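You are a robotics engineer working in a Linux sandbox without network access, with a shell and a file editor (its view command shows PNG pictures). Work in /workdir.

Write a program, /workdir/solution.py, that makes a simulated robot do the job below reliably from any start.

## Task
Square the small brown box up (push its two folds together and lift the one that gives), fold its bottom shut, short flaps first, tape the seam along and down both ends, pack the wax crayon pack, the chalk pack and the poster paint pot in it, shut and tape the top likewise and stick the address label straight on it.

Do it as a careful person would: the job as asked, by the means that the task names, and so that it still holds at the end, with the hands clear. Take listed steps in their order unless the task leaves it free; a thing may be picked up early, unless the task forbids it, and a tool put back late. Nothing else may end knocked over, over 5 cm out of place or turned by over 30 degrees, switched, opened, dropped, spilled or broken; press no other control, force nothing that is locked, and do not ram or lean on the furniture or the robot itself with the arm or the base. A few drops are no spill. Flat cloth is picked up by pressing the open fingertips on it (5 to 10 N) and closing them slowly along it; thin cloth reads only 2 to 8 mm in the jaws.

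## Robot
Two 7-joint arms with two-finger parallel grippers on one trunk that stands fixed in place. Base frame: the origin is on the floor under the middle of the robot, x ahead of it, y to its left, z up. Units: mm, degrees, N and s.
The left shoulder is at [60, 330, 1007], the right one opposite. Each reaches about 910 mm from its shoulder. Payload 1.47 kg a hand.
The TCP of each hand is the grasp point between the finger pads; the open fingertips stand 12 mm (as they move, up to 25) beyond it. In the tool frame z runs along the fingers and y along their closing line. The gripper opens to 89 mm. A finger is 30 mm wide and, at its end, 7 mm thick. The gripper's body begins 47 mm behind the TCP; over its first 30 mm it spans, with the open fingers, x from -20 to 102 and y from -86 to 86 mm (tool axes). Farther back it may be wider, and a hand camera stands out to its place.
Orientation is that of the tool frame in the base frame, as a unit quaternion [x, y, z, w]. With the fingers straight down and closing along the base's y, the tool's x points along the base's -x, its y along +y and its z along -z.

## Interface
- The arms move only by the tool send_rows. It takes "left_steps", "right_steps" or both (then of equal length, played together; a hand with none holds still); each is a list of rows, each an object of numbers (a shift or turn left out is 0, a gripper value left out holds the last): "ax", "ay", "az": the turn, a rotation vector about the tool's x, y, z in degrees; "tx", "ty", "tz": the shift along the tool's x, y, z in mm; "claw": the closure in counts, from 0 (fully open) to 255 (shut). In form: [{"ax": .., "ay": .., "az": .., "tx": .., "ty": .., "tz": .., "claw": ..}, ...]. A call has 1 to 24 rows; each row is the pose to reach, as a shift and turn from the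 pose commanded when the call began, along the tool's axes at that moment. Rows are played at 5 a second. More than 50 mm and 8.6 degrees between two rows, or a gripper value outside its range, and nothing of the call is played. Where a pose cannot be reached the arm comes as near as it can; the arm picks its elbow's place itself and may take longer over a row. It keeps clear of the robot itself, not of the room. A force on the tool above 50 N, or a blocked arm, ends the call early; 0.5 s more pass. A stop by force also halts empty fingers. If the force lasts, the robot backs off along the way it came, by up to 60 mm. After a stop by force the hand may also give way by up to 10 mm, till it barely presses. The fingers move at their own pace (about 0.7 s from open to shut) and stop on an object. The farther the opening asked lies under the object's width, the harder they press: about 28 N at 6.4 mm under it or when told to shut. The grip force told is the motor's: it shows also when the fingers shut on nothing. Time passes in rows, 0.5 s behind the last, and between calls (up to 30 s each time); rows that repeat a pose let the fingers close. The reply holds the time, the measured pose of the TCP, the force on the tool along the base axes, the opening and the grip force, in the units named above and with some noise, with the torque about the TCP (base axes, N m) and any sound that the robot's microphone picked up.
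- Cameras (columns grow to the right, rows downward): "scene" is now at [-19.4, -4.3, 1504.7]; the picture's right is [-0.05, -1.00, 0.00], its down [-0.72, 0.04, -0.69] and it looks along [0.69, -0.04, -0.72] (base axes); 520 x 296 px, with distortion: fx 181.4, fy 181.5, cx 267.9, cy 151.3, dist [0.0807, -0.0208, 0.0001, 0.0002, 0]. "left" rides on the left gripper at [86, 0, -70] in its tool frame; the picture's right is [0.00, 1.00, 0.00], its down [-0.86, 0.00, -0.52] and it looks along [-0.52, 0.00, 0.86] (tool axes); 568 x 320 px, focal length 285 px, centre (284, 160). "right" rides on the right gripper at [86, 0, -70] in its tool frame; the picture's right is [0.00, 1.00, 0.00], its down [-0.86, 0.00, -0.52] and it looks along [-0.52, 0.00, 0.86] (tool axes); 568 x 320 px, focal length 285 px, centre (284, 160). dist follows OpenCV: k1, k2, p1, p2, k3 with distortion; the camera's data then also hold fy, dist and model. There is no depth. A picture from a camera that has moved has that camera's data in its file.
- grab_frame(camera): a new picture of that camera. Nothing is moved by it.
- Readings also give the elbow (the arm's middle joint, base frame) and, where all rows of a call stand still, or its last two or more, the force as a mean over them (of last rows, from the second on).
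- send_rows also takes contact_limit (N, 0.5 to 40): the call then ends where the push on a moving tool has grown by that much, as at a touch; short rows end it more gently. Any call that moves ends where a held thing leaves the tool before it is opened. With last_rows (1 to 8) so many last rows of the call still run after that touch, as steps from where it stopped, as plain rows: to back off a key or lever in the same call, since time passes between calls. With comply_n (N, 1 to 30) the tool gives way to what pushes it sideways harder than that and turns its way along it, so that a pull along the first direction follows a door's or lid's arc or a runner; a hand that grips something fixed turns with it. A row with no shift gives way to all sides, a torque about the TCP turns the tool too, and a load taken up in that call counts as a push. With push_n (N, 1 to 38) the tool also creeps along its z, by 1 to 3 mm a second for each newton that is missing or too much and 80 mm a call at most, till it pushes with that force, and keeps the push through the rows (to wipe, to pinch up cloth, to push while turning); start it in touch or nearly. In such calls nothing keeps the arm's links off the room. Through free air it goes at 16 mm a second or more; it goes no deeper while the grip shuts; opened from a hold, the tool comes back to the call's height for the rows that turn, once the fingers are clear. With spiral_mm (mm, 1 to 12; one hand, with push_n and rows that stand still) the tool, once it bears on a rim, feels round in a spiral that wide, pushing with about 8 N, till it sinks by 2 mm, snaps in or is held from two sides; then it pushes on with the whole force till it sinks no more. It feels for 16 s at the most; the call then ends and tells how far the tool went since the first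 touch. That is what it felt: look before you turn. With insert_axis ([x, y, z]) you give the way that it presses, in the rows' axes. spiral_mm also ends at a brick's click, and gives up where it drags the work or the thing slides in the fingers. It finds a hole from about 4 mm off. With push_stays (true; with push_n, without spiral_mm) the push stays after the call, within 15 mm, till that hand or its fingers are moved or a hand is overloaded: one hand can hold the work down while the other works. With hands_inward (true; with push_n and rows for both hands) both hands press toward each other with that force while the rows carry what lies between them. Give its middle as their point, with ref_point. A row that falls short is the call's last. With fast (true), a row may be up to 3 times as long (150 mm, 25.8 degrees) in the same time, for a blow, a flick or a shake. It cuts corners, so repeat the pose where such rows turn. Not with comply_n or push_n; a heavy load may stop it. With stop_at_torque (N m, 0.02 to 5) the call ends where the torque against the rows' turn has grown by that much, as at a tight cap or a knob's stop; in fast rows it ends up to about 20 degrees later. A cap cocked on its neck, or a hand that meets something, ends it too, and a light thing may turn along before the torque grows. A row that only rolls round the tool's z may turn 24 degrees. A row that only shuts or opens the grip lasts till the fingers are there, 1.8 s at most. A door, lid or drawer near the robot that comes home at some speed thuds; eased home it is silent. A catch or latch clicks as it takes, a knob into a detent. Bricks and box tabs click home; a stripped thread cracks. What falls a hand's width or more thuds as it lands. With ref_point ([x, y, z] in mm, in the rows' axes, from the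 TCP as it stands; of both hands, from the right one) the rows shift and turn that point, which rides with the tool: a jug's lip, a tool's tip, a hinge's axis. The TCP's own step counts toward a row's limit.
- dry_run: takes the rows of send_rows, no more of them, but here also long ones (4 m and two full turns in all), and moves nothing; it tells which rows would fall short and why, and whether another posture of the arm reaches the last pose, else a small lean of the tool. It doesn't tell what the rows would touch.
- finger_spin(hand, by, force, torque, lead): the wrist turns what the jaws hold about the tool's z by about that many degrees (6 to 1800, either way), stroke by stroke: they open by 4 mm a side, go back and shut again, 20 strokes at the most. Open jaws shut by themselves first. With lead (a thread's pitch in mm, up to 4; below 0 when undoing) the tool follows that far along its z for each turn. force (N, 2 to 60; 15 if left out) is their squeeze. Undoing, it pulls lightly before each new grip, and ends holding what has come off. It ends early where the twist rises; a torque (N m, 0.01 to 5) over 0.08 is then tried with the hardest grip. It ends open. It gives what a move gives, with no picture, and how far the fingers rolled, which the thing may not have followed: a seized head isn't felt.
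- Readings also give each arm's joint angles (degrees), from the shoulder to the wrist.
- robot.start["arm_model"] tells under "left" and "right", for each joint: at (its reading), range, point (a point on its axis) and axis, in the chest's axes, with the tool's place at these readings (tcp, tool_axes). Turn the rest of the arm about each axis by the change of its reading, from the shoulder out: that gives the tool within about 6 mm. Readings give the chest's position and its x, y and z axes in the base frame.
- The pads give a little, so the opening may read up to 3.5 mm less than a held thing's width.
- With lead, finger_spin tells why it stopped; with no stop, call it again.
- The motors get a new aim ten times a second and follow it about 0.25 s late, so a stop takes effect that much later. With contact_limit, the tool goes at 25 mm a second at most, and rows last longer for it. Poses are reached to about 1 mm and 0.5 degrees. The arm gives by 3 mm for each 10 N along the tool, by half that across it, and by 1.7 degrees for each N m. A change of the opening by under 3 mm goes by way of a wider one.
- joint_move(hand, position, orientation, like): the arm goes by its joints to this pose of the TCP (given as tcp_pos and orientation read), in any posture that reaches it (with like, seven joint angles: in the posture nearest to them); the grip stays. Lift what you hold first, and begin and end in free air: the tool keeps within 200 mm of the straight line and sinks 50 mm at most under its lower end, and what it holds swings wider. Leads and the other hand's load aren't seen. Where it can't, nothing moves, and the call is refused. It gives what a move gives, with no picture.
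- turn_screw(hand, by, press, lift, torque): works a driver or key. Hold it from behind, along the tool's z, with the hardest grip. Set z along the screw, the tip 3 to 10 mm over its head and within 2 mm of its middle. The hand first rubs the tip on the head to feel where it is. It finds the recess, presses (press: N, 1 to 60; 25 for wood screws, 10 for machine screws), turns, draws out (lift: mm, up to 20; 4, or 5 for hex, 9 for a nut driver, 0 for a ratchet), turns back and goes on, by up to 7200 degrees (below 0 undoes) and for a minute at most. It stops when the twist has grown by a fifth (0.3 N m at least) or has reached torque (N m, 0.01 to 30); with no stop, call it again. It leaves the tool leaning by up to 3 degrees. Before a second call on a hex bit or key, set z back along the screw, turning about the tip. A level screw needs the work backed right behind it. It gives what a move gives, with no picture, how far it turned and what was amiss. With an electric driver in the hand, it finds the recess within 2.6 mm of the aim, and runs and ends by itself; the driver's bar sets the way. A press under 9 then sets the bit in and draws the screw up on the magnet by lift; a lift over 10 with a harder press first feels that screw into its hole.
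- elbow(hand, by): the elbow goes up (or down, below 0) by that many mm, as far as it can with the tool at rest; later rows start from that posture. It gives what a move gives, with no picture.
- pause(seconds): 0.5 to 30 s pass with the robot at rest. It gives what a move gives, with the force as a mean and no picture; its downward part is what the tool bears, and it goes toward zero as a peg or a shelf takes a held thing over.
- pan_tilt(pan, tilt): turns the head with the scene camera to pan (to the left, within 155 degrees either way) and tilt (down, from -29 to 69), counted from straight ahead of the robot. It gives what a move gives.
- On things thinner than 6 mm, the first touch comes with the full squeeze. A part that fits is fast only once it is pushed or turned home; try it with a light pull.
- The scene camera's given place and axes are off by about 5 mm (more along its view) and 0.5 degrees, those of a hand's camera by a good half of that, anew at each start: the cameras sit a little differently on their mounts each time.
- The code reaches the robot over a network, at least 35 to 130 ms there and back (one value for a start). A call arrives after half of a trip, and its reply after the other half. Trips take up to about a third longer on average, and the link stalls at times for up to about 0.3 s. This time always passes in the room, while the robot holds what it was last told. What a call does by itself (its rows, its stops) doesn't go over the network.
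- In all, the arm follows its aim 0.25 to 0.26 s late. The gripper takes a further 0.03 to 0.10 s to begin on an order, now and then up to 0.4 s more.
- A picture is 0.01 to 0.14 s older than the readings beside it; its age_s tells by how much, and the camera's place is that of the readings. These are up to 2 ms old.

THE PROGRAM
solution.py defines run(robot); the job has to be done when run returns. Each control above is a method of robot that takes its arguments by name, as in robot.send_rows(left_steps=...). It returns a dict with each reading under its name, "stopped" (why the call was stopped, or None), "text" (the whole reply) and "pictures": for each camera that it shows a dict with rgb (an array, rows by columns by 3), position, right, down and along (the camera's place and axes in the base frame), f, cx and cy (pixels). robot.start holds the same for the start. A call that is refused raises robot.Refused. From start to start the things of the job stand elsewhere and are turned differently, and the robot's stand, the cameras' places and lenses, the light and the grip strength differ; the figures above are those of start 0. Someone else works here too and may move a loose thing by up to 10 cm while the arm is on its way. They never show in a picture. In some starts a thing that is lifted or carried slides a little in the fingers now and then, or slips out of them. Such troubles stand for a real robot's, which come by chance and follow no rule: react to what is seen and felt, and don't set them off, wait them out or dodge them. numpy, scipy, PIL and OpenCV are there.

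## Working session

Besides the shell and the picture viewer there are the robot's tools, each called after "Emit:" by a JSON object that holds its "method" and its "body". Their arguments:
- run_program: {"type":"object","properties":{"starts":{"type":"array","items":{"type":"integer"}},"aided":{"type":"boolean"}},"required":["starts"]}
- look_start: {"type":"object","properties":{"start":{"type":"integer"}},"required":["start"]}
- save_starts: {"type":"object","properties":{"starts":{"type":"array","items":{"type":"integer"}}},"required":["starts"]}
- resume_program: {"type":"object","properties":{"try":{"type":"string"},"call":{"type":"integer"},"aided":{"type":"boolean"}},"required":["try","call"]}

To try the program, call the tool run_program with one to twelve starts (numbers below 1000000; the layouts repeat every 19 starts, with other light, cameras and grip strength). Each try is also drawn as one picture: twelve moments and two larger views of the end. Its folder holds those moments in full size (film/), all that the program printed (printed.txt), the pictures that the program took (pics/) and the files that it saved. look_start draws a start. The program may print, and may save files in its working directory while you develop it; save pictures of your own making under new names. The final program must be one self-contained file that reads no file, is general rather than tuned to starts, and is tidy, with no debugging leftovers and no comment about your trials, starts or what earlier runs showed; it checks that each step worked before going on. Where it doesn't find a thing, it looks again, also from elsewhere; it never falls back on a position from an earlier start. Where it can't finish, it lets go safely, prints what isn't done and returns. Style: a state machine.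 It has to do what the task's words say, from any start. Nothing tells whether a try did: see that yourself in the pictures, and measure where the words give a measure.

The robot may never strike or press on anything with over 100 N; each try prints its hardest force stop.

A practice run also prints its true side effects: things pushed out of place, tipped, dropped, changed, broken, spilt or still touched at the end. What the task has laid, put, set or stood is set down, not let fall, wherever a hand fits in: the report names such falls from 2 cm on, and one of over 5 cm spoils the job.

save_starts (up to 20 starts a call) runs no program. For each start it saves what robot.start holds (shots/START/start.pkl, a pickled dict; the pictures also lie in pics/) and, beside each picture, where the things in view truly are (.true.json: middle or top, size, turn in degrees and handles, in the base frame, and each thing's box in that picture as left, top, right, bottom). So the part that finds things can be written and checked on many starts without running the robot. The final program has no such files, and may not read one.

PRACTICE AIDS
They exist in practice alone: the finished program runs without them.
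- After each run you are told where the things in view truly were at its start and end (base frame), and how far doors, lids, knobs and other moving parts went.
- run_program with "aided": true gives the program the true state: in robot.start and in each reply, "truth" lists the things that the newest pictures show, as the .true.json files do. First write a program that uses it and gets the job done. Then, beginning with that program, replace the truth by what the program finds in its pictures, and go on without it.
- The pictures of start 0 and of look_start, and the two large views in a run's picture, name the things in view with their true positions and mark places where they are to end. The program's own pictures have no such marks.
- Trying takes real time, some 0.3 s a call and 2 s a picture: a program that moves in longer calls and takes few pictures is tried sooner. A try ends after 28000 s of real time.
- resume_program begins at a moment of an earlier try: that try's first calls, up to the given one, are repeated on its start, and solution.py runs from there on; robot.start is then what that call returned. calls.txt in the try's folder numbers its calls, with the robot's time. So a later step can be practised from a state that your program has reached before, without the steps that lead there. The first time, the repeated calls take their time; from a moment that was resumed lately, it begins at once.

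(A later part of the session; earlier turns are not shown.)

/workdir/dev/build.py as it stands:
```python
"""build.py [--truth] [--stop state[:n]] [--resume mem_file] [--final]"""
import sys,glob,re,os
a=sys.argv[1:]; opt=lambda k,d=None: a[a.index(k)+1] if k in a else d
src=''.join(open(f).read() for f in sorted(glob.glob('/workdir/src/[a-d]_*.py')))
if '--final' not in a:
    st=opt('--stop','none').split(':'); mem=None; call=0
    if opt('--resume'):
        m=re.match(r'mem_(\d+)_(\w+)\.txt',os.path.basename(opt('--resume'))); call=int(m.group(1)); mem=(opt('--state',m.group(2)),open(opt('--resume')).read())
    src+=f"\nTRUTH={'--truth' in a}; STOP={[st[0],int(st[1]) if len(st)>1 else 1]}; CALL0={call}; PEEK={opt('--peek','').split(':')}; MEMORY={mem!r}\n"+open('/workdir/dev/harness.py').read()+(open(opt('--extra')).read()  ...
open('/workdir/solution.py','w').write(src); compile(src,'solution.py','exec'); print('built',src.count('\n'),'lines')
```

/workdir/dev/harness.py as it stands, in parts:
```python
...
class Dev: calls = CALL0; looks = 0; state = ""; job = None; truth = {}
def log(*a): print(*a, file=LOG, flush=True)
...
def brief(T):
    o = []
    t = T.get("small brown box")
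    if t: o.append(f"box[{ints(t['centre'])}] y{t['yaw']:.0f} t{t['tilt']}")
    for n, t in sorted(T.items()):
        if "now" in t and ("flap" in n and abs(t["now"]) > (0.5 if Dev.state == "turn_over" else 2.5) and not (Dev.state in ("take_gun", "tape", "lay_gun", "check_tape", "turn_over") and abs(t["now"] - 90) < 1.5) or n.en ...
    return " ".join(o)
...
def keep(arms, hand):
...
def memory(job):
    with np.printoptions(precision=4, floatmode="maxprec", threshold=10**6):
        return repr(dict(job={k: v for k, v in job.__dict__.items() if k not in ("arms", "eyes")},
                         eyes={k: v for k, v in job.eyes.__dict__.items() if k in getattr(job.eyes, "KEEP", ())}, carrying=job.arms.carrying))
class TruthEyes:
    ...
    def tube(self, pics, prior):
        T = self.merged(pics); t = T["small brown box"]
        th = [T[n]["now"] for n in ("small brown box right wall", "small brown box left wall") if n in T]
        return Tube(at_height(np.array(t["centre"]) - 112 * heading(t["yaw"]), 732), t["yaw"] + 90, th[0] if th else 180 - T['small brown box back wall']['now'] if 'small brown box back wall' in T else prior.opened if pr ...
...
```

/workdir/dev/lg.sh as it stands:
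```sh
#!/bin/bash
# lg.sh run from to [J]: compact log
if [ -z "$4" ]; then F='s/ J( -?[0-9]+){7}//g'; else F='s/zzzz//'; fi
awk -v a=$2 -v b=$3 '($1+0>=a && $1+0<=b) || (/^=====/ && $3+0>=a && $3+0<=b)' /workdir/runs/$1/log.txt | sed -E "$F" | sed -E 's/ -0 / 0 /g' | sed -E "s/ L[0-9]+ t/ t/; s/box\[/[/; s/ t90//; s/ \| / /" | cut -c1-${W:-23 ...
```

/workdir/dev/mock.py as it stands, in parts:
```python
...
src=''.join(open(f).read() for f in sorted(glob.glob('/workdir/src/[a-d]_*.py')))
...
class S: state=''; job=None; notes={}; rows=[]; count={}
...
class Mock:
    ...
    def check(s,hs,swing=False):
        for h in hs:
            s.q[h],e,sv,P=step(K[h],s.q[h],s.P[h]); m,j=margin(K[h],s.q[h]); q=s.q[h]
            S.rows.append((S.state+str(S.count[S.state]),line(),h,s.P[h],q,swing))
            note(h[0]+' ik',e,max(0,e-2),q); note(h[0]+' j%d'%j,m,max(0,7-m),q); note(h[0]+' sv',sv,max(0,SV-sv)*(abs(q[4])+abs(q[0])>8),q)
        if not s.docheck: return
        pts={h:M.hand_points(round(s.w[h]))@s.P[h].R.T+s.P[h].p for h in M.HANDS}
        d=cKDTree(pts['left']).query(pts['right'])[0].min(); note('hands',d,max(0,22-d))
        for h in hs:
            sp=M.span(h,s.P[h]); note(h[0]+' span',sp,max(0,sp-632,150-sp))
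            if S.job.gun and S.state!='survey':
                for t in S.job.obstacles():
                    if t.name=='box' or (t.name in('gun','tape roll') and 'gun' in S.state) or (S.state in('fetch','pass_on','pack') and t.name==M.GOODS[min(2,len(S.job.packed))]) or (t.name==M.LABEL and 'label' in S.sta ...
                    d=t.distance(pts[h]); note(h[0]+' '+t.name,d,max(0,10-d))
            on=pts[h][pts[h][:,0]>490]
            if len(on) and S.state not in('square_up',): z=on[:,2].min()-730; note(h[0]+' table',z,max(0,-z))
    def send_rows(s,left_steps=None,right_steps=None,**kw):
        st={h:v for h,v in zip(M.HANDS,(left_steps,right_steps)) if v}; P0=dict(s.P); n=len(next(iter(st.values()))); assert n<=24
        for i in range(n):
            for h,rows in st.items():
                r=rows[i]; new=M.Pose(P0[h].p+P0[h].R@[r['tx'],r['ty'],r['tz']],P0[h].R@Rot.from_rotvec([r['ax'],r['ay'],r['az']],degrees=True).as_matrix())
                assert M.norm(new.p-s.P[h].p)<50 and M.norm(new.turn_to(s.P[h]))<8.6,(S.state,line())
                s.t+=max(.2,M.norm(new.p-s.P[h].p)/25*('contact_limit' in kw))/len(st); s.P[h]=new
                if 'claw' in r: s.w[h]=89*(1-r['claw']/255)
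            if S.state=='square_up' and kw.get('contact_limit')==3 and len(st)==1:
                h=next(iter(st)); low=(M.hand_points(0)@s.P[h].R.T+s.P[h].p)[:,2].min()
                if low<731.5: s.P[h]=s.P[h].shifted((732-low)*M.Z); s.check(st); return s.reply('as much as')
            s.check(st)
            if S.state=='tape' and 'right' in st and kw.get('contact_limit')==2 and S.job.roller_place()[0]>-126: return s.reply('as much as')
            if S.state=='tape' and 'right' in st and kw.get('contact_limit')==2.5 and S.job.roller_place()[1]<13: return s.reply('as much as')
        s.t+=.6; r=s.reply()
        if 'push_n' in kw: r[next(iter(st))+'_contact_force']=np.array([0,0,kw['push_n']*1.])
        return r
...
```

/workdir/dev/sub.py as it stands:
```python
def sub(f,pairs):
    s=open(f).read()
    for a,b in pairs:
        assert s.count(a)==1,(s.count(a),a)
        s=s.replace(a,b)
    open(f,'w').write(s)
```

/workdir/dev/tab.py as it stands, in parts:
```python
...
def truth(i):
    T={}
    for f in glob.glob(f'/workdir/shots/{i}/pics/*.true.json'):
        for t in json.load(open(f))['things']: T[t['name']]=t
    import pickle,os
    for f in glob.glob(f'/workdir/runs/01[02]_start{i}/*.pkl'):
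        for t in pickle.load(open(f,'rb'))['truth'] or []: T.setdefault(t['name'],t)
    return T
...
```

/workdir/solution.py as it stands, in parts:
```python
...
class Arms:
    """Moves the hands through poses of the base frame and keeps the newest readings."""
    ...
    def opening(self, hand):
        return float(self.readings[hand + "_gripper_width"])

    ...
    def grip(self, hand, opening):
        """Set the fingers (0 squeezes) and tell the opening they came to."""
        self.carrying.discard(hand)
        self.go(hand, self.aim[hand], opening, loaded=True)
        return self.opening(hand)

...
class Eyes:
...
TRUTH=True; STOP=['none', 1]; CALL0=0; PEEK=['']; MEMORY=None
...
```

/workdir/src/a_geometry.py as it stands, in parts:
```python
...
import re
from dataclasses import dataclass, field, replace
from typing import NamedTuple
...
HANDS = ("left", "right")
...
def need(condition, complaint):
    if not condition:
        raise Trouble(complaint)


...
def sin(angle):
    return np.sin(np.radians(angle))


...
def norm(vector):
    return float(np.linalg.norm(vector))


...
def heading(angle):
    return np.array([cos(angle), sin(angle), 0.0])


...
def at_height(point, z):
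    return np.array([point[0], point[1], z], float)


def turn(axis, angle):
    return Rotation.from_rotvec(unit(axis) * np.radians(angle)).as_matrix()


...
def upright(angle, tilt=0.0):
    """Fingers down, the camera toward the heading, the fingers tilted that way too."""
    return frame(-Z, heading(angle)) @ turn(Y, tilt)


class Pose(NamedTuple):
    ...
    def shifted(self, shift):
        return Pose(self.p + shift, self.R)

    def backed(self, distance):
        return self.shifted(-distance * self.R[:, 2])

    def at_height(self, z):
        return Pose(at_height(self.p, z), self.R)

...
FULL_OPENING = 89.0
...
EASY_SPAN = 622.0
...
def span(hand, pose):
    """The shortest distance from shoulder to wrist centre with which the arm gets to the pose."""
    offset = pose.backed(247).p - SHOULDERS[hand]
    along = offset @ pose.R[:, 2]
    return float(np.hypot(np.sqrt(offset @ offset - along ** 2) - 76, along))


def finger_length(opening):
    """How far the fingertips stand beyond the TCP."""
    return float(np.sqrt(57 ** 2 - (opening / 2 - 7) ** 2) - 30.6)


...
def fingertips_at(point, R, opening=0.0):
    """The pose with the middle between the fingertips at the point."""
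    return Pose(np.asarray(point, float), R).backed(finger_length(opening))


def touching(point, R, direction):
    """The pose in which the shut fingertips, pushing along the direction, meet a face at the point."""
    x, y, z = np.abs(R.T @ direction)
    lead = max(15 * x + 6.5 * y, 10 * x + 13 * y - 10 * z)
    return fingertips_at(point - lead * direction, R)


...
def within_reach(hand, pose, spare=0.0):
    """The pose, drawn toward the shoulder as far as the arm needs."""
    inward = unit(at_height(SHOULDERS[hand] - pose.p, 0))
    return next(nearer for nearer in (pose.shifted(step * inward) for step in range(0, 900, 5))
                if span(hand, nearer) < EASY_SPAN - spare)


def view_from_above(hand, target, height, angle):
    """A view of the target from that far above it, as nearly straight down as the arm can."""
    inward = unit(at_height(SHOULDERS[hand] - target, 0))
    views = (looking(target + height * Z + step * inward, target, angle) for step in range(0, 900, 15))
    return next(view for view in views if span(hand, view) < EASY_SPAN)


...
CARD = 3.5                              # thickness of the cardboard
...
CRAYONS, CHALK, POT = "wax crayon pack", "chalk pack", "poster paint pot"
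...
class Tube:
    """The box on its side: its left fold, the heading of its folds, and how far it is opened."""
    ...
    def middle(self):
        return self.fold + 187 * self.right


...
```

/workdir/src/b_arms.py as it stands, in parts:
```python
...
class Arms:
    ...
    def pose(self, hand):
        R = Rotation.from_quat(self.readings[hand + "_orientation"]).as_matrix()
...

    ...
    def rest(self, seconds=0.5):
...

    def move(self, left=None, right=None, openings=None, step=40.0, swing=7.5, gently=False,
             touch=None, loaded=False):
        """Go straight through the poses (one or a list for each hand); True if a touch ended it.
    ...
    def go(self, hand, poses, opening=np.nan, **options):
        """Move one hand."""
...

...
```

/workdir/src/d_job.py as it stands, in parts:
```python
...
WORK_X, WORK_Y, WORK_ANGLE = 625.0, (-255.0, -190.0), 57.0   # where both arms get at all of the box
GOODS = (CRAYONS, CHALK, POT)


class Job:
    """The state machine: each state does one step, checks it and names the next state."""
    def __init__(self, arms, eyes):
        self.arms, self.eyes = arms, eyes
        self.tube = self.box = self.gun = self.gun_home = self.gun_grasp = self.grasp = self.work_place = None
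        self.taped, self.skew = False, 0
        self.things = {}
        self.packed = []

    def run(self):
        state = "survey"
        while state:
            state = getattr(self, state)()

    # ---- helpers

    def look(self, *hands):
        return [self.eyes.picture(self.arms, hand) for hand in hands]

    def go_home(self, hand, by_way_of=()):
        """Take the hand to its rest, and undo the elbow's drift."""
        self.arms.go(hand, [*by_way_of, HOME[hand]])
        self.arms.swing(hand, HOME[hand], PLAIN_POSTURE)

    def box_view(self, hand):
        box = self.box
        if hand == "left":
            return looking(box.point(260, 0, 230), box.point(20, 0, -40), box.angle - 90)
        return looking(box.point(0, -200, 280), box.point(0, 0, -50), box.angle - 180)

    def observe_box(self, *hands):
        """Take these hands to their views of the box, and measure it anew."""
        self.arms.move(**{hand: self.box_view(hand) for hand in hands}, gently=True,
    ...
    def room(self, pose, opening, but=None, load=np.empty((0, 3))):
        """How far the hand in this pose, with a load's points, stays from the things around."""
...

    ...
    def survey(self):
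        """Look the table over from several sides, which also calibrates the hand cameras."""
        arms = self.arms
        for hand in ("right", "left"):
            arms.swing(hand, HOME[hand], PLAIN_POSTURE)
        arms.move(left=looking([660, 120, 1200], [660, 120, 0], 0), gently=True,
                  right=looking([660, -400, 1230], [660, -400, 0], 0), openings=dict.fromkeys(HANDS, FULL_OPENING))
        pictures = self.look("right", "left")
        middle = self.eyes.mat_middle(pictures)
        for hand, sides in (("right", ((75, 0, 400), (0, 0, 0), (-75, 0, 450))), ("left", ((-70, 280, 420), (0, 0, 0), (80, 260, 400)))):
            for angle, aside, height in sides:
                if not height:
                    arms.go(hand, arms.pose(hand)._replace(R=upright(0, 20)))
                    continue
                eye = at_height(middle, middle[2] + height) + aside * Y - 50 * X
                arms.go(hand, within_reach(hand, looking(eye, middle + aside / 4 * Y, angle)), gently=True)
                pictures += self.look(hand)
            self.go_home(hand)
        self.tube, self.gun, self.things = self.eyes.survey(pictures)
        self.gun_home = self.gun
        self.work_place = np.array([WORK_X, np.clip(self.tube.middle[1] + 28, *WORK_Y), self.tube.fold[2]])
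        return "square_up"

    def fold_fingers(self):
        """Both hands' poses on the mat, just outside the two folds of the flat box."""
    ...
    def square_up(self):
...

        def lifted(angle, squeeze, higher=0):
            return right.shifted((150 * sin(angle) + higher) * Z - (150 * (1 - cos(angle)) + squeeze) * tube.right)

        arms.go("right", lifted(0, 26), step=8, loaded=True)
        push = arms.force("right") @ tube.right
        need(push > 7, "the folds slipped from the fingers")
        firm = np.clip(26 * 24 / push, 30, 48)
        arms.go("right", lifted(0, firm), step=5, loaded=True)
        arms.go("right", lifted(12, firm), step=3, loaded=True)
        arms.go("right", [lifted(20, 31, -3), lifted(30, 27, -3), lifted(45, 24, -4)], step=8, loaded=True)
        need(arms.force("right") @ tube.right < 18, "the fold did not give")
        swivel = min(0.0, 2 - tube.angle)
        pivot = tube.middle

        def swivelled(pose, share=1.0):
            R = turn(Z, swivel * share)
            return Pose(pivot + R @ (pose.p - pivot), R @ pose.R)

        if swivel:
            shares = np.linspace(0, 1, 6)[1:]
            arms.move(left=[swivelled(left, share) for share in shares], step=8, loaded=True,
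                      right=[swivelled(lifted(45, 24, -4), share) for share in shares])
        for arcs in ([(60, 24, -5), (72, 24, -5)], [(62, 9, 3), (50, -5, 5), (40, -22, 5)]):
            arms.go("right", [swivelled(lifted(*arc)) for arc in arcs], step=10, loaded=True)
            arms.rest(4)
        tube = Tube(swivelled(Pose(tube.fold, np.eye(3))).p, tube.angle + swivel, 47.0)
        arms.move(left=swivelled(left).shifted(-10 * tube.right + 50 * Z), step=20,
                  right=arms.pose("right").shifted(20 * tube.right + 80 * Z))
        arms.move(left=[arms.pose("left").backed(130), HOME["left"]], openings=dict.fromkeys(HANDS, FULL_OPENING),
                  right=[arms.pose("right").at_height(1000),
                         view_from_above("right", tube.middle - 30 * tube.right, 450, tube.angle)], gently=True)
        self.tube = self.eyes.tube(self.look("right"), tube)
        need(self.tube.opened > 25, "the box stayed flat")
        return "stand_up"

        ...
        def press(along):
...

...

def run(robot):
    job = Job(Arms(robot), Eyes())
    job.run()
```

View /workdir/m.png

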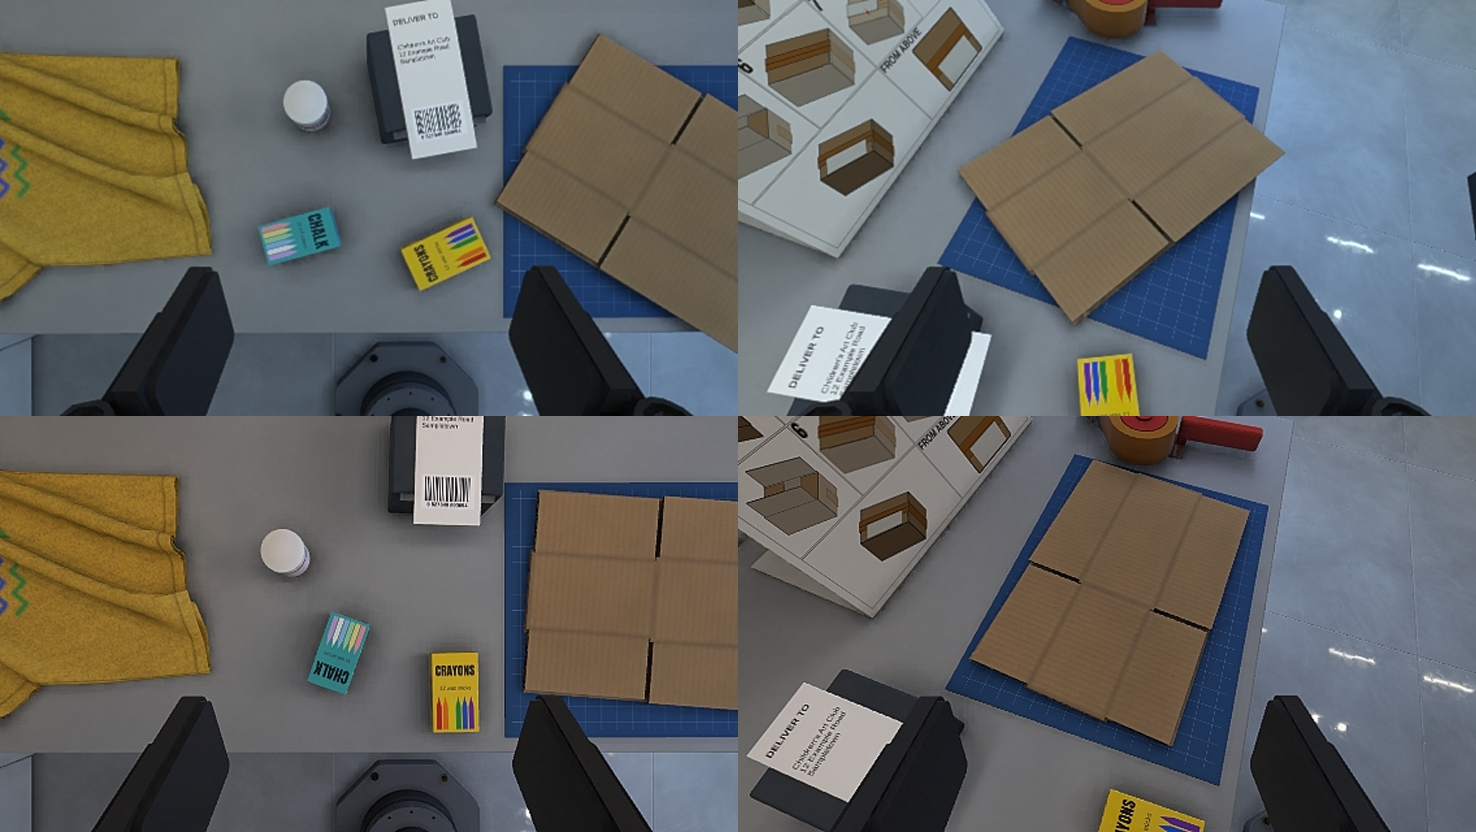

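```bash
cd /workdir && cat > /tmp/p.py <<'EOF'
from sub import sub
sub('/workdir/src/d_job.py',[
('''        self.work_place = np.array([WORK_X, np.clip(self.tube.middle[1] + 28, *WORK_Y), self.tube.fold[2]])
        return "square_up"
''','''        self.mat = middle
        self.work_place = np.array([WORK_X, np.clip(middle[1] + 28, *WORK_Y), middle[2]])
        cramped = min(self.room(pose, 0) for pose in self.fold_fingers()) < 5
        return "straighten" if cramped or not -15 < self.tube.angle < 6 else "square_up"

    def straighten(self):
        """Slide the flat box to the middle of the mat, where both hands get at its folds."""
        arms = self.arms
        goal = Tube(self.mat - 15 * X + 187 * heading(87), -3.0)
        start, end = (fingertips_at(tube.middle + 2 * CARD * Z, upright(tube.angle), FULL_OPENING)
                      for tube in (self.tube, goal))
        arms.go("right", [start.shifted(150 * Z), start.shifted(8 * Z)], FULL_OPENING, gently=True)
        arms.press("right", 8)
        arms.go("right", end.at_height(arms.aim["right"].p[2]), step=8, swing=3, loaded=True)
        arms.go("right", [end.shifted(60 * Z), view_from_above("right", goal.middle, 420, 0)])
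        self.tube = self.eyes.tube(self.look("right"), goal)
        need(-15 < self.tube.angle < 6, "the box did not slide")
        return "square_up"
'''),
('''        swivel = min(0.0, 2 - tube.angle)
        pivot = tube.middle

        def swivelled(pose, share=1.0):
            R = turn(Z, swivel * share)
            return Pose(pivot + R @ (pose.p - pivot), R @ pose.R)

        if swivel:
            shares = np.linspace(0, 1, 6)[1:]
            arms.move(left=[swivelled(left, share) for share in shares], step=8, loaded=True,
                      right=[swivelled(lifted(45, 24, -4), share) for share in shares])
''',''),
('''            arms.go("right", [swivelled(lifted(*arc)) for arc in arcs], step=10, loaded=True)
            arms.rest(4)
        tube = Tube(swivelled(Pose(tube.fold, np.eye(3))).p, tube.angle + swivel, 47.0)
        arms.move(left=swivelled(left).shifted(-10 * tube.right + 50 * Z), step=20,
''','''            arms.go("right", [lifted(*arc) for arc in arcs], step=10, loaded=True)
            arms.rest(4)
        arms.move(left=left.shifted(-10 * tube.right + 50 * Z), step=20,
'''),
('''        self.tube = self.eyes.tube(self.look("right"), tube)
        need(self.tube.opened > 25''','''        self.tube = self.eyes.tube(self.look("right"), replace(tube, opened=47.0))
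        need(self.tube.opened > 25'''),
('self.gun_grasp = self.grasp = self.work_place = None','self.gun_grasp = self.grasp = self.work_place = self.mat = None'),
])
EOF
dev/py /tmp/p.py; cat > /tmp/q.py <<'EOF'
# true mat middles from the saved survey pictures
import glob,pickle,cv2,numpy as np,json
import tab
for i in range(19):
    T=tab.truth(i); print(i,[ (n,t.get('centre'),t.get('size'),t.get('yaw')) for n,t in T.items() if 'mat' in n or 'poster' in n and 'pot' not in n or 'card' in n or 'sheet' in n], len(T))
print(list(T))
EOF
dev/py /tmp/q.py | tail -4
```

```text
16 [] 12
17 [] 16
18 [] 21
['wax crayon pack', 'small brown box inside', 'chalk pack', 'poster paint pot', 'address label', 'small brown box back bottom flap', 'small brown box front bottom flap', 'small brown box back wall', 'small brown box left bottom flap', 'small brown box left wall', 'small brown box back top flap', 'small brown box front top flap', 'small brown box left top flap', 'small yellow t-shirt', 'red tape gun', 'folded yellow t-shirt', 'small brown box', 'small brown box right wall', 'small brown box right top flap', 'small brown box right bottom flap', 'label feeder']
```

```bash
cd /workdir && dev/py dev/mock.py 4 5 7 14 2 10 13 2>&1 | grep -E "==|Error|Trace|square|straight|stand" | cut -c1-170; dev/py dev/build.py --truth
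```

```text
== 4 t 853 calls 351 pics 40 relays 2 guns 2 y -255.0
== 5 t 865 calls 362 pics 42 relays 2 guns 3 y -230.60360721173197
== 7 t 899 calls 383 pics 45 relays 3 guns 4 y -237.86058147591564
== 14 t 805 calls 337 pics 39 relays 1 guns 2 y -255.0
== 2 t 875 calls 370 pics 43 relays 2 guns 4 y -230.7146023568809
== 10 t 829 calls 345 pics 39 relays 2 guns 2 y -232.0
== 13 t 841 calls 354 pics 40 relays 3 guns 2 y -248.95431202643215
built 1234 lines
```

Emit:
{"method": "run_program", "body": {"starts": [0,4,5], "aided": true}}

```text
start 0: the program ran to its end; ended at 433 s after 186 calls; force stops 0; side effects: none; picture: runs/045_start0/film.png
truly, at the start (base frame, mm): small brown box middle [693.0, -188.0, 734.0], turned -94.0 degrees; wax crayon pack middle [578.0, 16.0, 741.0], turned -89.0 degrees; small brown box inside top [649.0, -185.0, 810.0], turned -94.0 degrees; chalk pack middle [627.0, 155.0, 748.0], turned 70.0 degrees; poster paint pot middle [742.0, 216.0, 758.0], turned -159.0 degrees; address label middle [848.0, 35.0, 805.0], turned -92.0 degrees; small brown box front bottom flap middle [605.0, -181.0, 734.0], turned to 0.0 degrees (shut 90.0, open 0.0); small brown box left bottom flap middle [611.0, -147.0, 740.0], turned to 0.0 degrees (shut 90.0, open 0.0); small brown box back bottom flap middle [593.0, -331.0, 743.0], turned to 0.0 degrees (shut 90.0, open 0.0); small brown box right bottom flap middle [594.0, -366.0, 736.0], turned to -0.0 degrees (shut 90.0, open 0.0); small brown box left wall middle [696.0, -153.0, 740.0], turned to 2.0 degrees (shut 90.0, open 0.0); small brown box back wall middle [682.0, -338.0, 743.0], turned to 178.0 degrees (shut 90.0, open 0.0); small brown box left top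 flap middle [781.0, -160.0, 740.0], turned to 0.0 degrees (shut 90.0, open 0.0); small brown box front top flap middle [782.0, -195.0, 734.0], turned to 0.0 degrees (shut 90.0, open 0.0); small brown box back top flap middle [770.0, -345.0, 743.0], turned to 0.0 degrees (shut 90.0, open 0.0)
truly, at the end (base frame, mm): small brown box middle [671.0, -175.0, 784.0], turned -33.0 degrees; wax crayon pack middle [576.0, 17.0, 741.0], turned -89.0 degrees; chalk pack middle [627.0, 155.0, 748.0], turned 70.0 degrees; poster paint pot middle [742.0, 216.0, 758.0], turned -159.0 degrees; address label middle [848.0, 35.0, 805.0], turned -92.0 degrees; small brown box front top flap middle [675.0, -169.0, 873.0], turned to -10.5 degrees (shut 90.0, open 0.0); small brown box left top flap middle [542.0, -183.0, 868.0], turned to 13.5 degrees (shut 90.0, open 0.0); small brown box left wall middle [534.0, -178.0, 784.0], turned to 91.2 degrees (shut 90.0, open 0.0); small brown box back top flap middle [582.0, -307.0, 873.0], turned to -7.9 degrees (shut 90.0, open 0.0); label feeder middle [849.0, 35.0, 767.0], turned -92.0 degrees; small brown box right top flap middle [722.0, -300.0, 869.0], turned to 0.0 degrees (shut 90.0, open 0.0); small brown box back wall middle [585.0, -303.0, 784.0], turned to 88.8 degrees (shut 90.0, open 0.0); small brown box right wall middle [722.0, -300.0, 784.0], turned to 91.2 degrees (shut 90.0, open 0.0); small brown box right bottom flap middle [691.0, -278.0, 738.0], turned to 89.8 degrees (shut 90.0, open 0.0); small yellow t-shirt middle [731.0, 560.0, 737.0]
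truly, parts that move: small brown box front bottom flap turns from 90 (shut) to 0 (open) degrees: 0 at the start, 0 to 90.3 on the way, 90.1 at the end; small brown box left bottom flap turns from 90 (shut) to 0 (open) degrees: 0 at the start, 0 to 100.5 on the way, 89.8 at the end; small brown box back bottom flap turns from 90 (shut) to 0 (open) degrees: 0 at the start, -1.9 to 90.3 on the way, 90.1 at the end; small brown box right bottom flap turns from 90 (shut) to 0 (open) degrees: -0 at the start, -0 to 96.8 on the way, 89.8 at the end; small brown box left wall turns from 90 (shut) to 0 (open) degrees: 2 at the start, 2 to 132.9 on the way, 91.2 at the end; small brown box back wall turns from 90 (shut) to 0 (open) degrees: 178 at the start, 47.1 to 178 on the way, 88.8 at the end; small brown box left top flap turns from 90 (shut) to 0 (open) degrees: 0 at the start, 0 to 35.1 on the way, 13.5 at the end; small brown box front top flap turns from 90 (shut) to 0 (open) degrees: 0 at the start, -28.3 to 2 on the way, -10.5 at the end
FAIL pack call 184 [1045] Trouble('the right hand lost its load')

start 4: the program ran to its end; ended at 52 s after 26 calls; force stops 0; side effects: none; picture: runs/045_start4/film.png
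truly, at the start (base frame, mm): wax crayon pack middle [555.0, 53.0, 741.0], turned 115.0 degrees; small brown box inside top [605.0, -299.0, 810.0], turned -59.0 degrees; chalk pack middle [743.0, 209.0, 748.0], turned -41.0 degrees; poster paint pot middle [639.0, -38.0, 758.0], turned -5.0 degrees; address label middle [685.0, 70.0, 805.0], turned -91.0 degrees; small brown box left bottom flap middle [553.0, -289.0, 740.0], turned to 0.0 degrees (shut 90.0, open 0.0); small brown box front bottom flap middle [567.0, -322.0, 734.0], turned to 0.0 degrees (shut 90.0, open 0.0); small brown box back bottom flap middle [645.0, -450.0, 743.0], turned to 0.0 degrees (shut 90.0, open 0.0); small brown box left wall middle [625.0, -246.0, 740.0], turned to 2.0 degrees (shut 90.0, open 0.0); small brown box back wall middle [721.0, -404.0, 743.0], turned to 178.0 degrees (shut 90.0, open 0.0); small brown box left top flap middle [698.0, -202.0, 740.0], turned to 0.0 degrees (shut 90.0, open 0.0); small brown box front top flap middle [720.0, -230.0, 734.0], turned to 0.0 degrees (shut 90.0, open 0.0); small brown box back top flap middle [797.0, -358.0, 743.0], turned to 0.0 degrees (shut 90.0, open 0.0); red tape gun middle [706.0, -617.0, 759.0], turned 0.0 degrees
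truly, at the end (base frame, mm): wax crayon pack middle [555.0, 53.0, 741.0], turned 115.0 degrees; small brown box inside top [610.0, -287.0, 810.0], turned -67.0 degrees; chalk pack middle [743.0, 209.0, 748.0], turned -41.0 degrees; poster paint pot middle [639.0, -38.0, 758.0], turned -5.0 degrees; address label middle [685.0, 70.0, 805.0], turned -91.0 degrees; small brown box front bottom flap middle [569.0, -304.0, 734.0], turned to 0.1 degrees (shut 90.0, open 0.0); small brown box back bottom flap middle [627.0, -443.0, 743.0], turned to 0.0 degrees (shut 90.0, open 0.0); small brown box left bottom flap middle [559.0, -271.0, 740.0], turned to 0.0 degrees (shut 90.0, open 0.0); small brown box back wall middle [709.0, -409.0, 743.0], turned to 178.0 degrees (shut 90.0, open 0.0); small brown box left wall middle [638.0, -238.0, 740.0], turned to 2.0 degrees (shut 90.0, open 0.0); small brown box front top flap middle [733.0, -236.0, 734.0], turned to 0.0 degrees (shut 90.0, open 0.0); small brown box left top flap middle [716.0, -205.0, 740.0], turned to 0.0 degrees (shut 90.0, open 0.0); small brown box back top flap middle [791.0, -374.0, 743.0], turned to 0.0 degrees (shut 90.0, open 0.0); small yellow t-shirt middle [731.0, 510.0, 737.0]; label feeder middle [686.0, 70.0, 767.0], turned -91.0 degrees; red tape gun middle [706.0, -617.0, 759.0], turned 0.0 degrees
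truly, parts that move: small brown box left bottom flap turns from 90 (shut) to 0 (open) degrees: 0 at the start, 0 to 0 on the way, 0 at the end; small brown box front bottom flap turns from 90 (shut) to 0 (open) degrees: 0 at the start, 0 to 0.1 on the way, 0.1 at the end; small brown box back bottom flap turns from 90 (shut) to 0 (open) degrees: 0 at the start, 0 to 0 on the way, 0 at the end; small brown box left wall turns from 90 (shut) to 0 (open) degrees: 2 at the start, 2 to 2 on the way, 2 at the end; small brown box back wall turns from 90 (shut) to 0 (open) degrees: 178 at the start, 178 to 178 on the way, 178 at the end; small brown box left top flap turns from 90 (shut) to 0 (open) degrees: 0 at the start, 0 to 0 on the way, 0 at the end; small brown box front top flap turns from 90 (shut) to 0 (open) degrees: 0 at the start, 0 to 0 on the way, 0 at the end; small brown box back top flap turns from 90 (shut) to 0 (open) degrees: 0 at the start, 0 to 0 on the way, 0 at the end
FAIL straighten call 24 [567] Trouble('the box did not slide')

start 5: the program ran to its end; ended at 52 s after 26 calls; force stops 0; side effects: none; picture: runs/045_start5/film.png
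truly, at the start (base frame, mm): wax crayon pack middle [602.0, 27.0, 741.0], turned 25.0 degrees; small brown box inside top [676.0, -171.0, 810.0], turned -122.0 degrees; chalk pack middle [625.0, 203.0, 748.0], turned -165.0 degrees; poster paint pot middle [777.0, 191.0, 758.0], turned -68.0 degrees; address label middle [797.0, 54.0, 805.0], turned -80.0 degrees; small brown box back bottom flap middle [559.0, -275.0, 743.0], turned to 0.0 degrees (shut 90.0, open 0.0); small brown box front bottom flap middle [638.0, -148.0, 734.0], turned to 0.0 degrees (shut 90.0, open 0.0); small brown box left bottom flap middle [660.0, -120.0, 740.0], turned to 0.0 degrees (shut 90.0, open 0.0); small yellow t-shirt middle [731.0, 560.0, 737.0]; small brown box back wall middle [635.0, -322.0, 743.0], turned to 178.0 degrees (shut 90.0, open 0.0)
truly, at the end (base frame, mm): wax crayon pack middle [602.0, 27.0, 741.0], turned 25.0 degrees; small brown box inside top [641.0, -173.0, 810.0], turned -107.0 degrees; chalk pack middle [625.0, 203.0, 748.0], turned -165.0 degrees; poster paint pot middle [777.0, 191.0, 758.0], turned -68.0 degrees; address label middle [797.0, 54.0, 805.0], turned -80.0 degrees; small brown box back wall middle [639.0, -329.0, 743.0], turned to 178.0 degrees (shut 90.0, open 0.0); small brown box back bottom flap middle [554.0, -302.0, 743.0], turned to 0.0 degrees (shut 90.0, open 0.0); small brown box front bottom flap middle [599.0, -159.0, 734.0], turned to 0.1 degrees (shut 90.0, open 0.0); small brown box left wall middle [694.0, -152.0, 740.0], turned to 2.0 degrees (shut 90.0, open 0.0); small brown box left bottom flap middle [613.0, -127.0, 740.0], turned to 0.0 degrees (shut 90.0, open 0.0); small brown box back top flap middle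 [723.0, -356.0, 743.0], turned to 0.0 degrees (shut 90.0, open 0.0); small brown box front top flap middle [768.0, -213.0, 734.0], turned to 0.0 degrees (shut 90.0, open 0.0); small brown box left top flap middle [775.0, -178.0, 740.0], turned to 0.0 degrees (shut 90.0, open 0.0); small yellow t-shirt middle [731.0, 560.0, 737.0]; red tape gun middle [753.0, -559.0, 759.0], turned 21.0 degrees
truly, parts that move: small brown box back bottom flap turns from 90 (shut) to 0 (open) degrees: 0 at the start, 0 to 0 on the way, 0 at the end; small brown box front bottom flap turns from 90 (shut) to 0 (open) degrees: 0 at the start, 0 to 0.1 on the way, 0.1 at the end; small brown box left bottom flap turns from 90 (shut) to 0 (open) degrees: 0 at the start, 0 to 0 on the way, 0 at the end; small brown box back wall turns from 90 (shut) to 0 (open) degrees: 178 at the start, 178 to 178 on the way, 178 at the end; small brown box back top flap turns from 90 (shut) to 0 (open) degrees: 0 at the start, 0 to 0 on the way, 0 at the end; small brown box left wall turns from 90 (shut) to 0 (open) degrees: 2 at the start, 2 to 2 on the way, 2 at the end; small brown box front top flap turns from 90 (shut) to 0 (open) degrees: 0 at the start, 0 to 0 on the way, 0 at the end; small brown box left top flap turns from 90 (shut) to 0 (open) degrees: 0 at the start, 0 to 0 on the way, 0 at the end
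FAIL straighten call 24 [566] KeyError('small brown box')
```

```bash
cd /workdir; dev/lg.sh 045_start4 19 26; dev/lg.sh 045_start5 19 26; dev/lg.sh 045_start0 176 186; grep -n "left the tool" runs/045_start0/log.txt | cut -c1-400 | tail -3; tail -5 runs/045_start0/calls.txt | cut -c1-300
```

```text
19 t40 |l 590 330 1060 F 0 1 0 w89 [644 -276 734] y-59 t0
===== straighten 19
20 t44 |r 681 -342 761 F 0 0 0 w89 [644 -276 734] y-59 t0
21 t46 |r 682 -342 756 F -3 0 8 w89 [644 -276 734] y-59 t0
22 t49 |r 669 -340 756 F 1 0 6 w89 [652 -270 734] y-67 t0
23 t51 |r 628 -340 1043 F 0 0 0 w89 [651 -270 734] y-67 t0
24 LOOK v024_straighten_r [651 -270 734] y-67 t0
25 LOOK v025_straighten_l 
26 LOOK v026_straighten_r 
19 t39 |l 590 331 1060 F 0 1 -1 w89 
===== straighten 19
20 t44 |r 674 -259 759 F 0 0 -0 w89 
21 t46 |r 675 -259 756 F -2 0 9 w89 
22 t49 |r 661 -258 756 F 1 1 6 w90 
23 t51 |r 619 -259 1043 F 0 0 -1 w89 
24 LOOK v024_straighten_r 
25 LOOK v025_straighten_l 
26 LOOK v026_straighten_r 
176 t415 |r 569 -332 1048 F 0 0 0 w89 [671 -175 784] y-33 bb=90 bt=-8 ft=-10 lb=90 lt=14 rb=90 rw=91
177 t420 |r 601 -5 982 F 1 0 0 w89 [671 -175 784] y-33 bb=90 bt=-8 fb=90 ft=-10 lb=90 lt=14
178 t422 |r 602 16 873 F 1 0 -1 w89 [671 -175 784] y-33 bb=90 bt=-8 fb=90 ft=-10 lb=90 lt=14 rb=90
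179 LOOK v179_fetch_r [671 -175 784] y-33 bb=90 bt=-8 fb=90 ft=-10 lb=90 lt=14
180 t424 |r 603 15 808 F 0 0 0 w77 [671 -175 784] y-33 bb=90 bt=-8 fb=90 ft=-10 lb=90 lt=14
181 t426 |r 604 18 763 F 0 1 -1 w77 [671 -175 784] y-33 bb=90 bt=-8 fb=90 ft=-10 lb=90 lt=14
182 t428 |r 604 18 764 F 1 0 1 w55 [671 -175 784] y-33 bb=90 bt=-8 fb=90 ft=-10 lb=90 lt=14
183 t430 |r 602 16 842 F 0 -1 -1 w55 [671 -175 784] y-33 bb=90 bt=-8 fb=90 ft=-10 lb=90 lt=14
===== pack 183
184 t432 |r 606 0 984 F 1 -1 0 w0 [671 -175 784] y-33 bb=90 bt=-8 fb=90 ft=-10 lb=90 lt=14 heard: thud STOP stopped in row 11 (right hand): the held thing left the tool; the commanded pose is now the measured one
185 LOOK v185_pack_l [671 -175 784] y-33 bb=90 fb=90 ft=-10 lb=90 lt=14
186 LOOK v186_pack_r [671 -175 784] y-33 bb=90 bt=-8 fb=90 ft=-10 lb=90 lt=14
126:109 L815 t262 |l 534 -175 950 F -0 -1 0 w50 J -11 51 74 107 -117 43 87 | box[576 -293 858] y-33 t90 rw=91 STOP stopped in row 2 (left hand): the held thing left the tool; the commanded pose is now the measured one
229:184 L1045 t432 |r 606 -0 984 F 1 -1 0 w0 J 37 35 -9 66 5 80 28 | box[671 -175 784] y-33 t90 bb=90 bt=-8 fb=90 ft=-10 lb=90 lt=14 heard: thud STOP stopped in row 11 (right hand): the held thing left the tool; the commanded pose is now the measured one
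182 427.7 s send_rows
183 429.6 s send_rows
184 432.2 s send_rows
185 432.3 s grab_frame
186 432.5 s grab_frame
```

```bash
cd /workdir && cat > /tmp/p.py <<'EOF'
import re
from sub import sub
f='/workdir/src/d_job.py'
s=open(f).read()
a=s.index('        cramped = min(self.room'); b=s.index('        def lifted(angle, squeeze, higher=0):')
s=s[:a]+'''        return "straighten"

    def fold_fingers(self, angle):
        """Both hands' poses, facing this heading, on the mat just outside the flat box's folds."""
        tube = self.tube
        axes, away = turn(Z, angle), heading(tube.angle)
        spare = abs(sin(angle - tube.angle)) * tube.right
        lefts = [touching(tube.fold - 15 * tube.right - 14 * spare + shift * away,
                          axes @ turn(Y, -pitch) @ turn(X, -10) @ upright(0), -Z)
                 for pitch in (28, 34, 40, 46) for shift in (5, -15, 25)]
        rights = [Pose(tube.fold + 385 * tube.right + 8 * spare + shift * away + pitch / 8 * Z - R @ [-15, 0, 26], R)
                  for pitch in (0, 8, 16, 24) for R in [axes @ turn(Y, -pitch) @ turn(X, -9) @ upright(-90)]
                  for shift in (-8, -25, 12)]
        return [max(poses, key=lambda pose: min(self.room(pose, 0), 12, EASY_SPAN + 12 - span(hand, pose.shifted(60 * Z))))
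                for hand, poses in zip(HANDS, (lefts, rights))]

    def meet_folds(self, angle):
        """Stand a finger beside each fold of the flat box, and bring both up to it."""
        arms = self.arms
        for _ in range(3):
            left, right = self.fold_fingers(angle)
            arms.move(left=within_reach("left", left.shifted(150 * Z)), gently=True,
                      right=within_reach("right", right.shifted(170 * Z)), openings=dict.fromkeys(HANDS, FULL_OPENING))
            was, self.tube = self.tube, self.eyes.tube(self.look("right", "left"), self.tube)
            if norm(self.tube.fold - was.fold) < 25:
                break
        tube = self.tube
        left, right = self.fold_fingers(angle + tube.angle - was.angle)
        arms.move(left=[within_reach("left", left.shifted(110 * Z)), left.shifted(60 * Z), left.shifted(22 * Z)],
                  right=[within_reach("right", right.shifted(110 * Z)), right.shifted(60 * Z), right.shifted(22 * Z)],
                  openings=dict.fromkeys(HANDS, 0))
        for hand, pose in zip(HANDS, (left, right)):
            need(arms.go(hand, pose.shifted(-12 * Z), touch=3), "a finger found no mat")
            need(arms.pose(hand).p[2] < pose.p[2] + 4.5, "a finger came down on the box")
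        left = arms.pose("left").shifted(0.5 * Z + 12 * tube.right)
        right = arms.pose("right").shifted(1.5 * Z)
        arms.move(left=left, right=right)
        need(arms.go("right", right.shifted(-45 * tube.right), touch=3), "the fingers did not meet the folds")
        return left, arms.pose("right")

    def straighten(self):
        """If the flat box lies askew or cramped, turn it to the mat's middle between two fingers."""
        arms, goal = self.arms, Tube(self.mat - 15 * X + 187 * heading(87), -3.0)
        if -15 < self.tube.angle < 6 and min(self.room(pose, 0) for pose in self.fold_fingers(self.tube.angle)) > 5:
            return "square_up"
        left, right = self.meet_folds(goal.angle)
        tube = self.tube

        def carried(pose):
            offset = pose.backed(-finger_length(0)).p - tube.middle
            return [fingertips_at(tube.middle + share * (goal.middle - tube.middle)
                                  + turn(Z, share * (goal.angle - tube.angle)) @ offset, pose.R)
                    for share in np.linspace(0, 1, 9)]

        arms.move(left=carried(left), right=carried(right.shifted(-14 * tube.right)), step=10, loaded=True)
        apart = {"left": -12 * goal.right, "right": 14 * goal.right}
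        arms.move(**{hand: [arms.pose(hand).shifted(apart[hand] + up * Z) for up in (1, 60)] for hand in HANDS}, step=20)
        self.tube = goal
        return "square_up"

    def square_up(self):
        """Push the two folds of the flat box together and lift the right one, which gives."""
        arms = self.arms
        left, right = self.meet_folds(self.tube.angle)
        tube = self.tube

'''+s[b:]
a=s.index('    def run(self):'); b=s.index('    # ---- helpers')
s=s[:a]+'''    def run(self):
        setbacks = Counter()
        while self.state:
            try:
                self.state = getattr(self, self.state)()
            except Trouble as trouble:
                print(f"{self.state}: {trouble}")
                setbacks[self.state] += 1
                if self.state not in RECOVERY or setbacks[self.state] > 3:
                    return self.give_up()
                self.state = RECOVERY[self.state]

    def give_up(self):
        print("Not done:", self.state)

    def free_hands(self):
        arms = self.arms
        for hand in HANDS:
            need(arms.opening(hand) < 2 or hand not in arms.carrying, "a hand is still full")
            arms.grip(hand, 20)
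        return "fetch"

'''+s[b:]
open(f,'w').write(s)
sub(f,[('GOODS = (CRAYONS, CHALK, POT)\n','''GOODS = (CRAYONS, CHALK, POT)
RECOVERY = {"fetch": "free_hands", "pass_on": "free_hands", "pack": "free_hands", "take_gun": "take_gun"}
'''),('        self.arms, self.eyes = arms, eyes\n','        self.arms, self.eyes = arms, eyes\n        self.state = "survey"\n')])
sub('/workdir/src/a_geometry.py',[('from dataclasses import','from collections import Counter\nfrom dataclasses import')])
f='/workdir/dev/harness.py'
s=open(f).read(); s=s[:s.index('def run(robot):')]+'''class Halt(Exception): pass
def wrap_state(name):
    method = getattr(Job, name)
    def wrapped(self):
        if name == STOP[0]:
            STOP[1] -= 1
            if STOP[1] <= 0: raise Halt()
        Dev.state = name; log("=====", name, Dev.calls)
        open("mem_%03d_%s.txt" % (Dev.calls, name), "w").write(memory(self))
        try: return method(self)
        except Trouble as e:
            log("!!!!! TROUBLE", Dev.calls, [f.lineno for f in traceback.extract_tb(sys.exc_info()[2]) if f.name == name], e); print("@%d" % Dev.calls, end=" ")
            if name not in RECOVERY:
                for h in HANDS: keep(self.arms, h)
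            raise
    setattr(Job, name, wrapped)
for name in STATES: wrap_state(name)
def run(robot):
    job = Dev.job = Job(Arms(robot), TruthEyes() if TRUTH else Eyes())
    if MEMORY:
        m = eval(MEMORY[1]); job.__dict__.update(m["job"]); job.eyes.__dict__.update(m["eyes"]); job.arms.carrying = m["carrying"]; job.state = MEMORY[0]
    try: job.run(); print("END", job.state, Dev.calls)
    except Halt: print("HALT", job.state, Dev.calls)
    except Exception as e:
        tb = traceback.extract_tb(sys.exc_info()[2]); log(traceback.format_exc())
        print("CRASH", Dev.state, "call", Dev.calls, [f.lineno for f in tb if f.name == Dev.state], repr(e)[:200])
        for h in HANDS: keep(job.arms, h)
'''
s=s.replace('''t = T["small brown box"]
        th = [T[n]["now"] for n in ("small brown box right wall"''','''t = T.get("small brown box")
        if t is None: return prior
        th = [T[n]["now"] for n in ("small brown box right wall"''')
open(f,'w').write(s)
sub('/workdir/dev/build.py',[('''    src+=f"\\nTRUTH=''','''    job=src[src.index('class Job'):]; states=sorted({n for n in re.findall(r'"(\\w+)"',src[src.index('HOME = {'):]) if f'    def {n}(self):' in job})
    src+=f"\\nSTATES={states}; TRUTH=''')])
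sub('/workdir/dev/mock.py',[("if S.state=='square_up' and kw.get('contact_limit')==3 and len(st)==1:","if S.state in('square_up','straighten') and kw.get('contact_limit')==3 and len(st)==1:"),("S.state not in('square_up',)","S.state not in('square_up','straighten')")])
EOF
dev/py /tmp/p.py; dev/py dev/mock.py 4 5 7 14 2 10 13 16 2>&1 | grep -E "==|Error|Trace|square|straight|stand" | cut -c1-170; dev/py dev/build.py --truth; grep -n "^STATES" solution.py | cut -c1-400; grep -l thud runs/*/log.txt
```

```text
== 4 t 857 calls 355 pics 41 relays 2 guns 2 y -255.0
   straighten1 l poster paint pot 3 L629 
== 5 t 868 calls 366 pics 43 relays 2 guns 3 y -230.60360721173197
   straighten1 l label feeder 9 L618 
== 7 t 902 calls 387 pics 46 relays 3 guns 4 y -237.86058147591564
== 14 t 808 calls 341 pics 40 relays 1 guns 2 y -255.0
== 2 t 876 calls 370 pics 43 relays 2 guns 4 y -230.7146023568809
== 10 t 829 calls 345 pics 39 relays 2 guns 2 y -232.0
== 13 t 841 calls 354 pics 40 relays 3 guns 2 y -248.95431202643215
== 16 t 792 calls 333 pics 38 relays 1 guns 2 y -232.0
built 1283 lines
1160:STATES=['check_tape', 'fetch', 'fold_long_flaps', 'fold_short_flaps', 'free_hands', 'lay_gun', 'pack', 'pass_on', 'right', 'spread_flaps', 'square_up', 'stand_up', 'stick_label', 'straighten', 'survey', 'take_gun', 'take_label', 'tape', 'turn_over']; TRUTH=True; STOP=['none', 1]; CALL0=0; PEEK=['']; MEMORY=None
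runs/041_start0/log.txt
runs/045_start0/log.txt
```

```bash
cd /workdir && sed -i "s/job=src\[src.index('class Job'):\]/job=src[src.index('\\\\nclass Job'):]/" dev/build.py && dev/py dev/build.py --truth && grep -c "'right', 'spread" solution.py
```

```text
built 1283 lines
0
```

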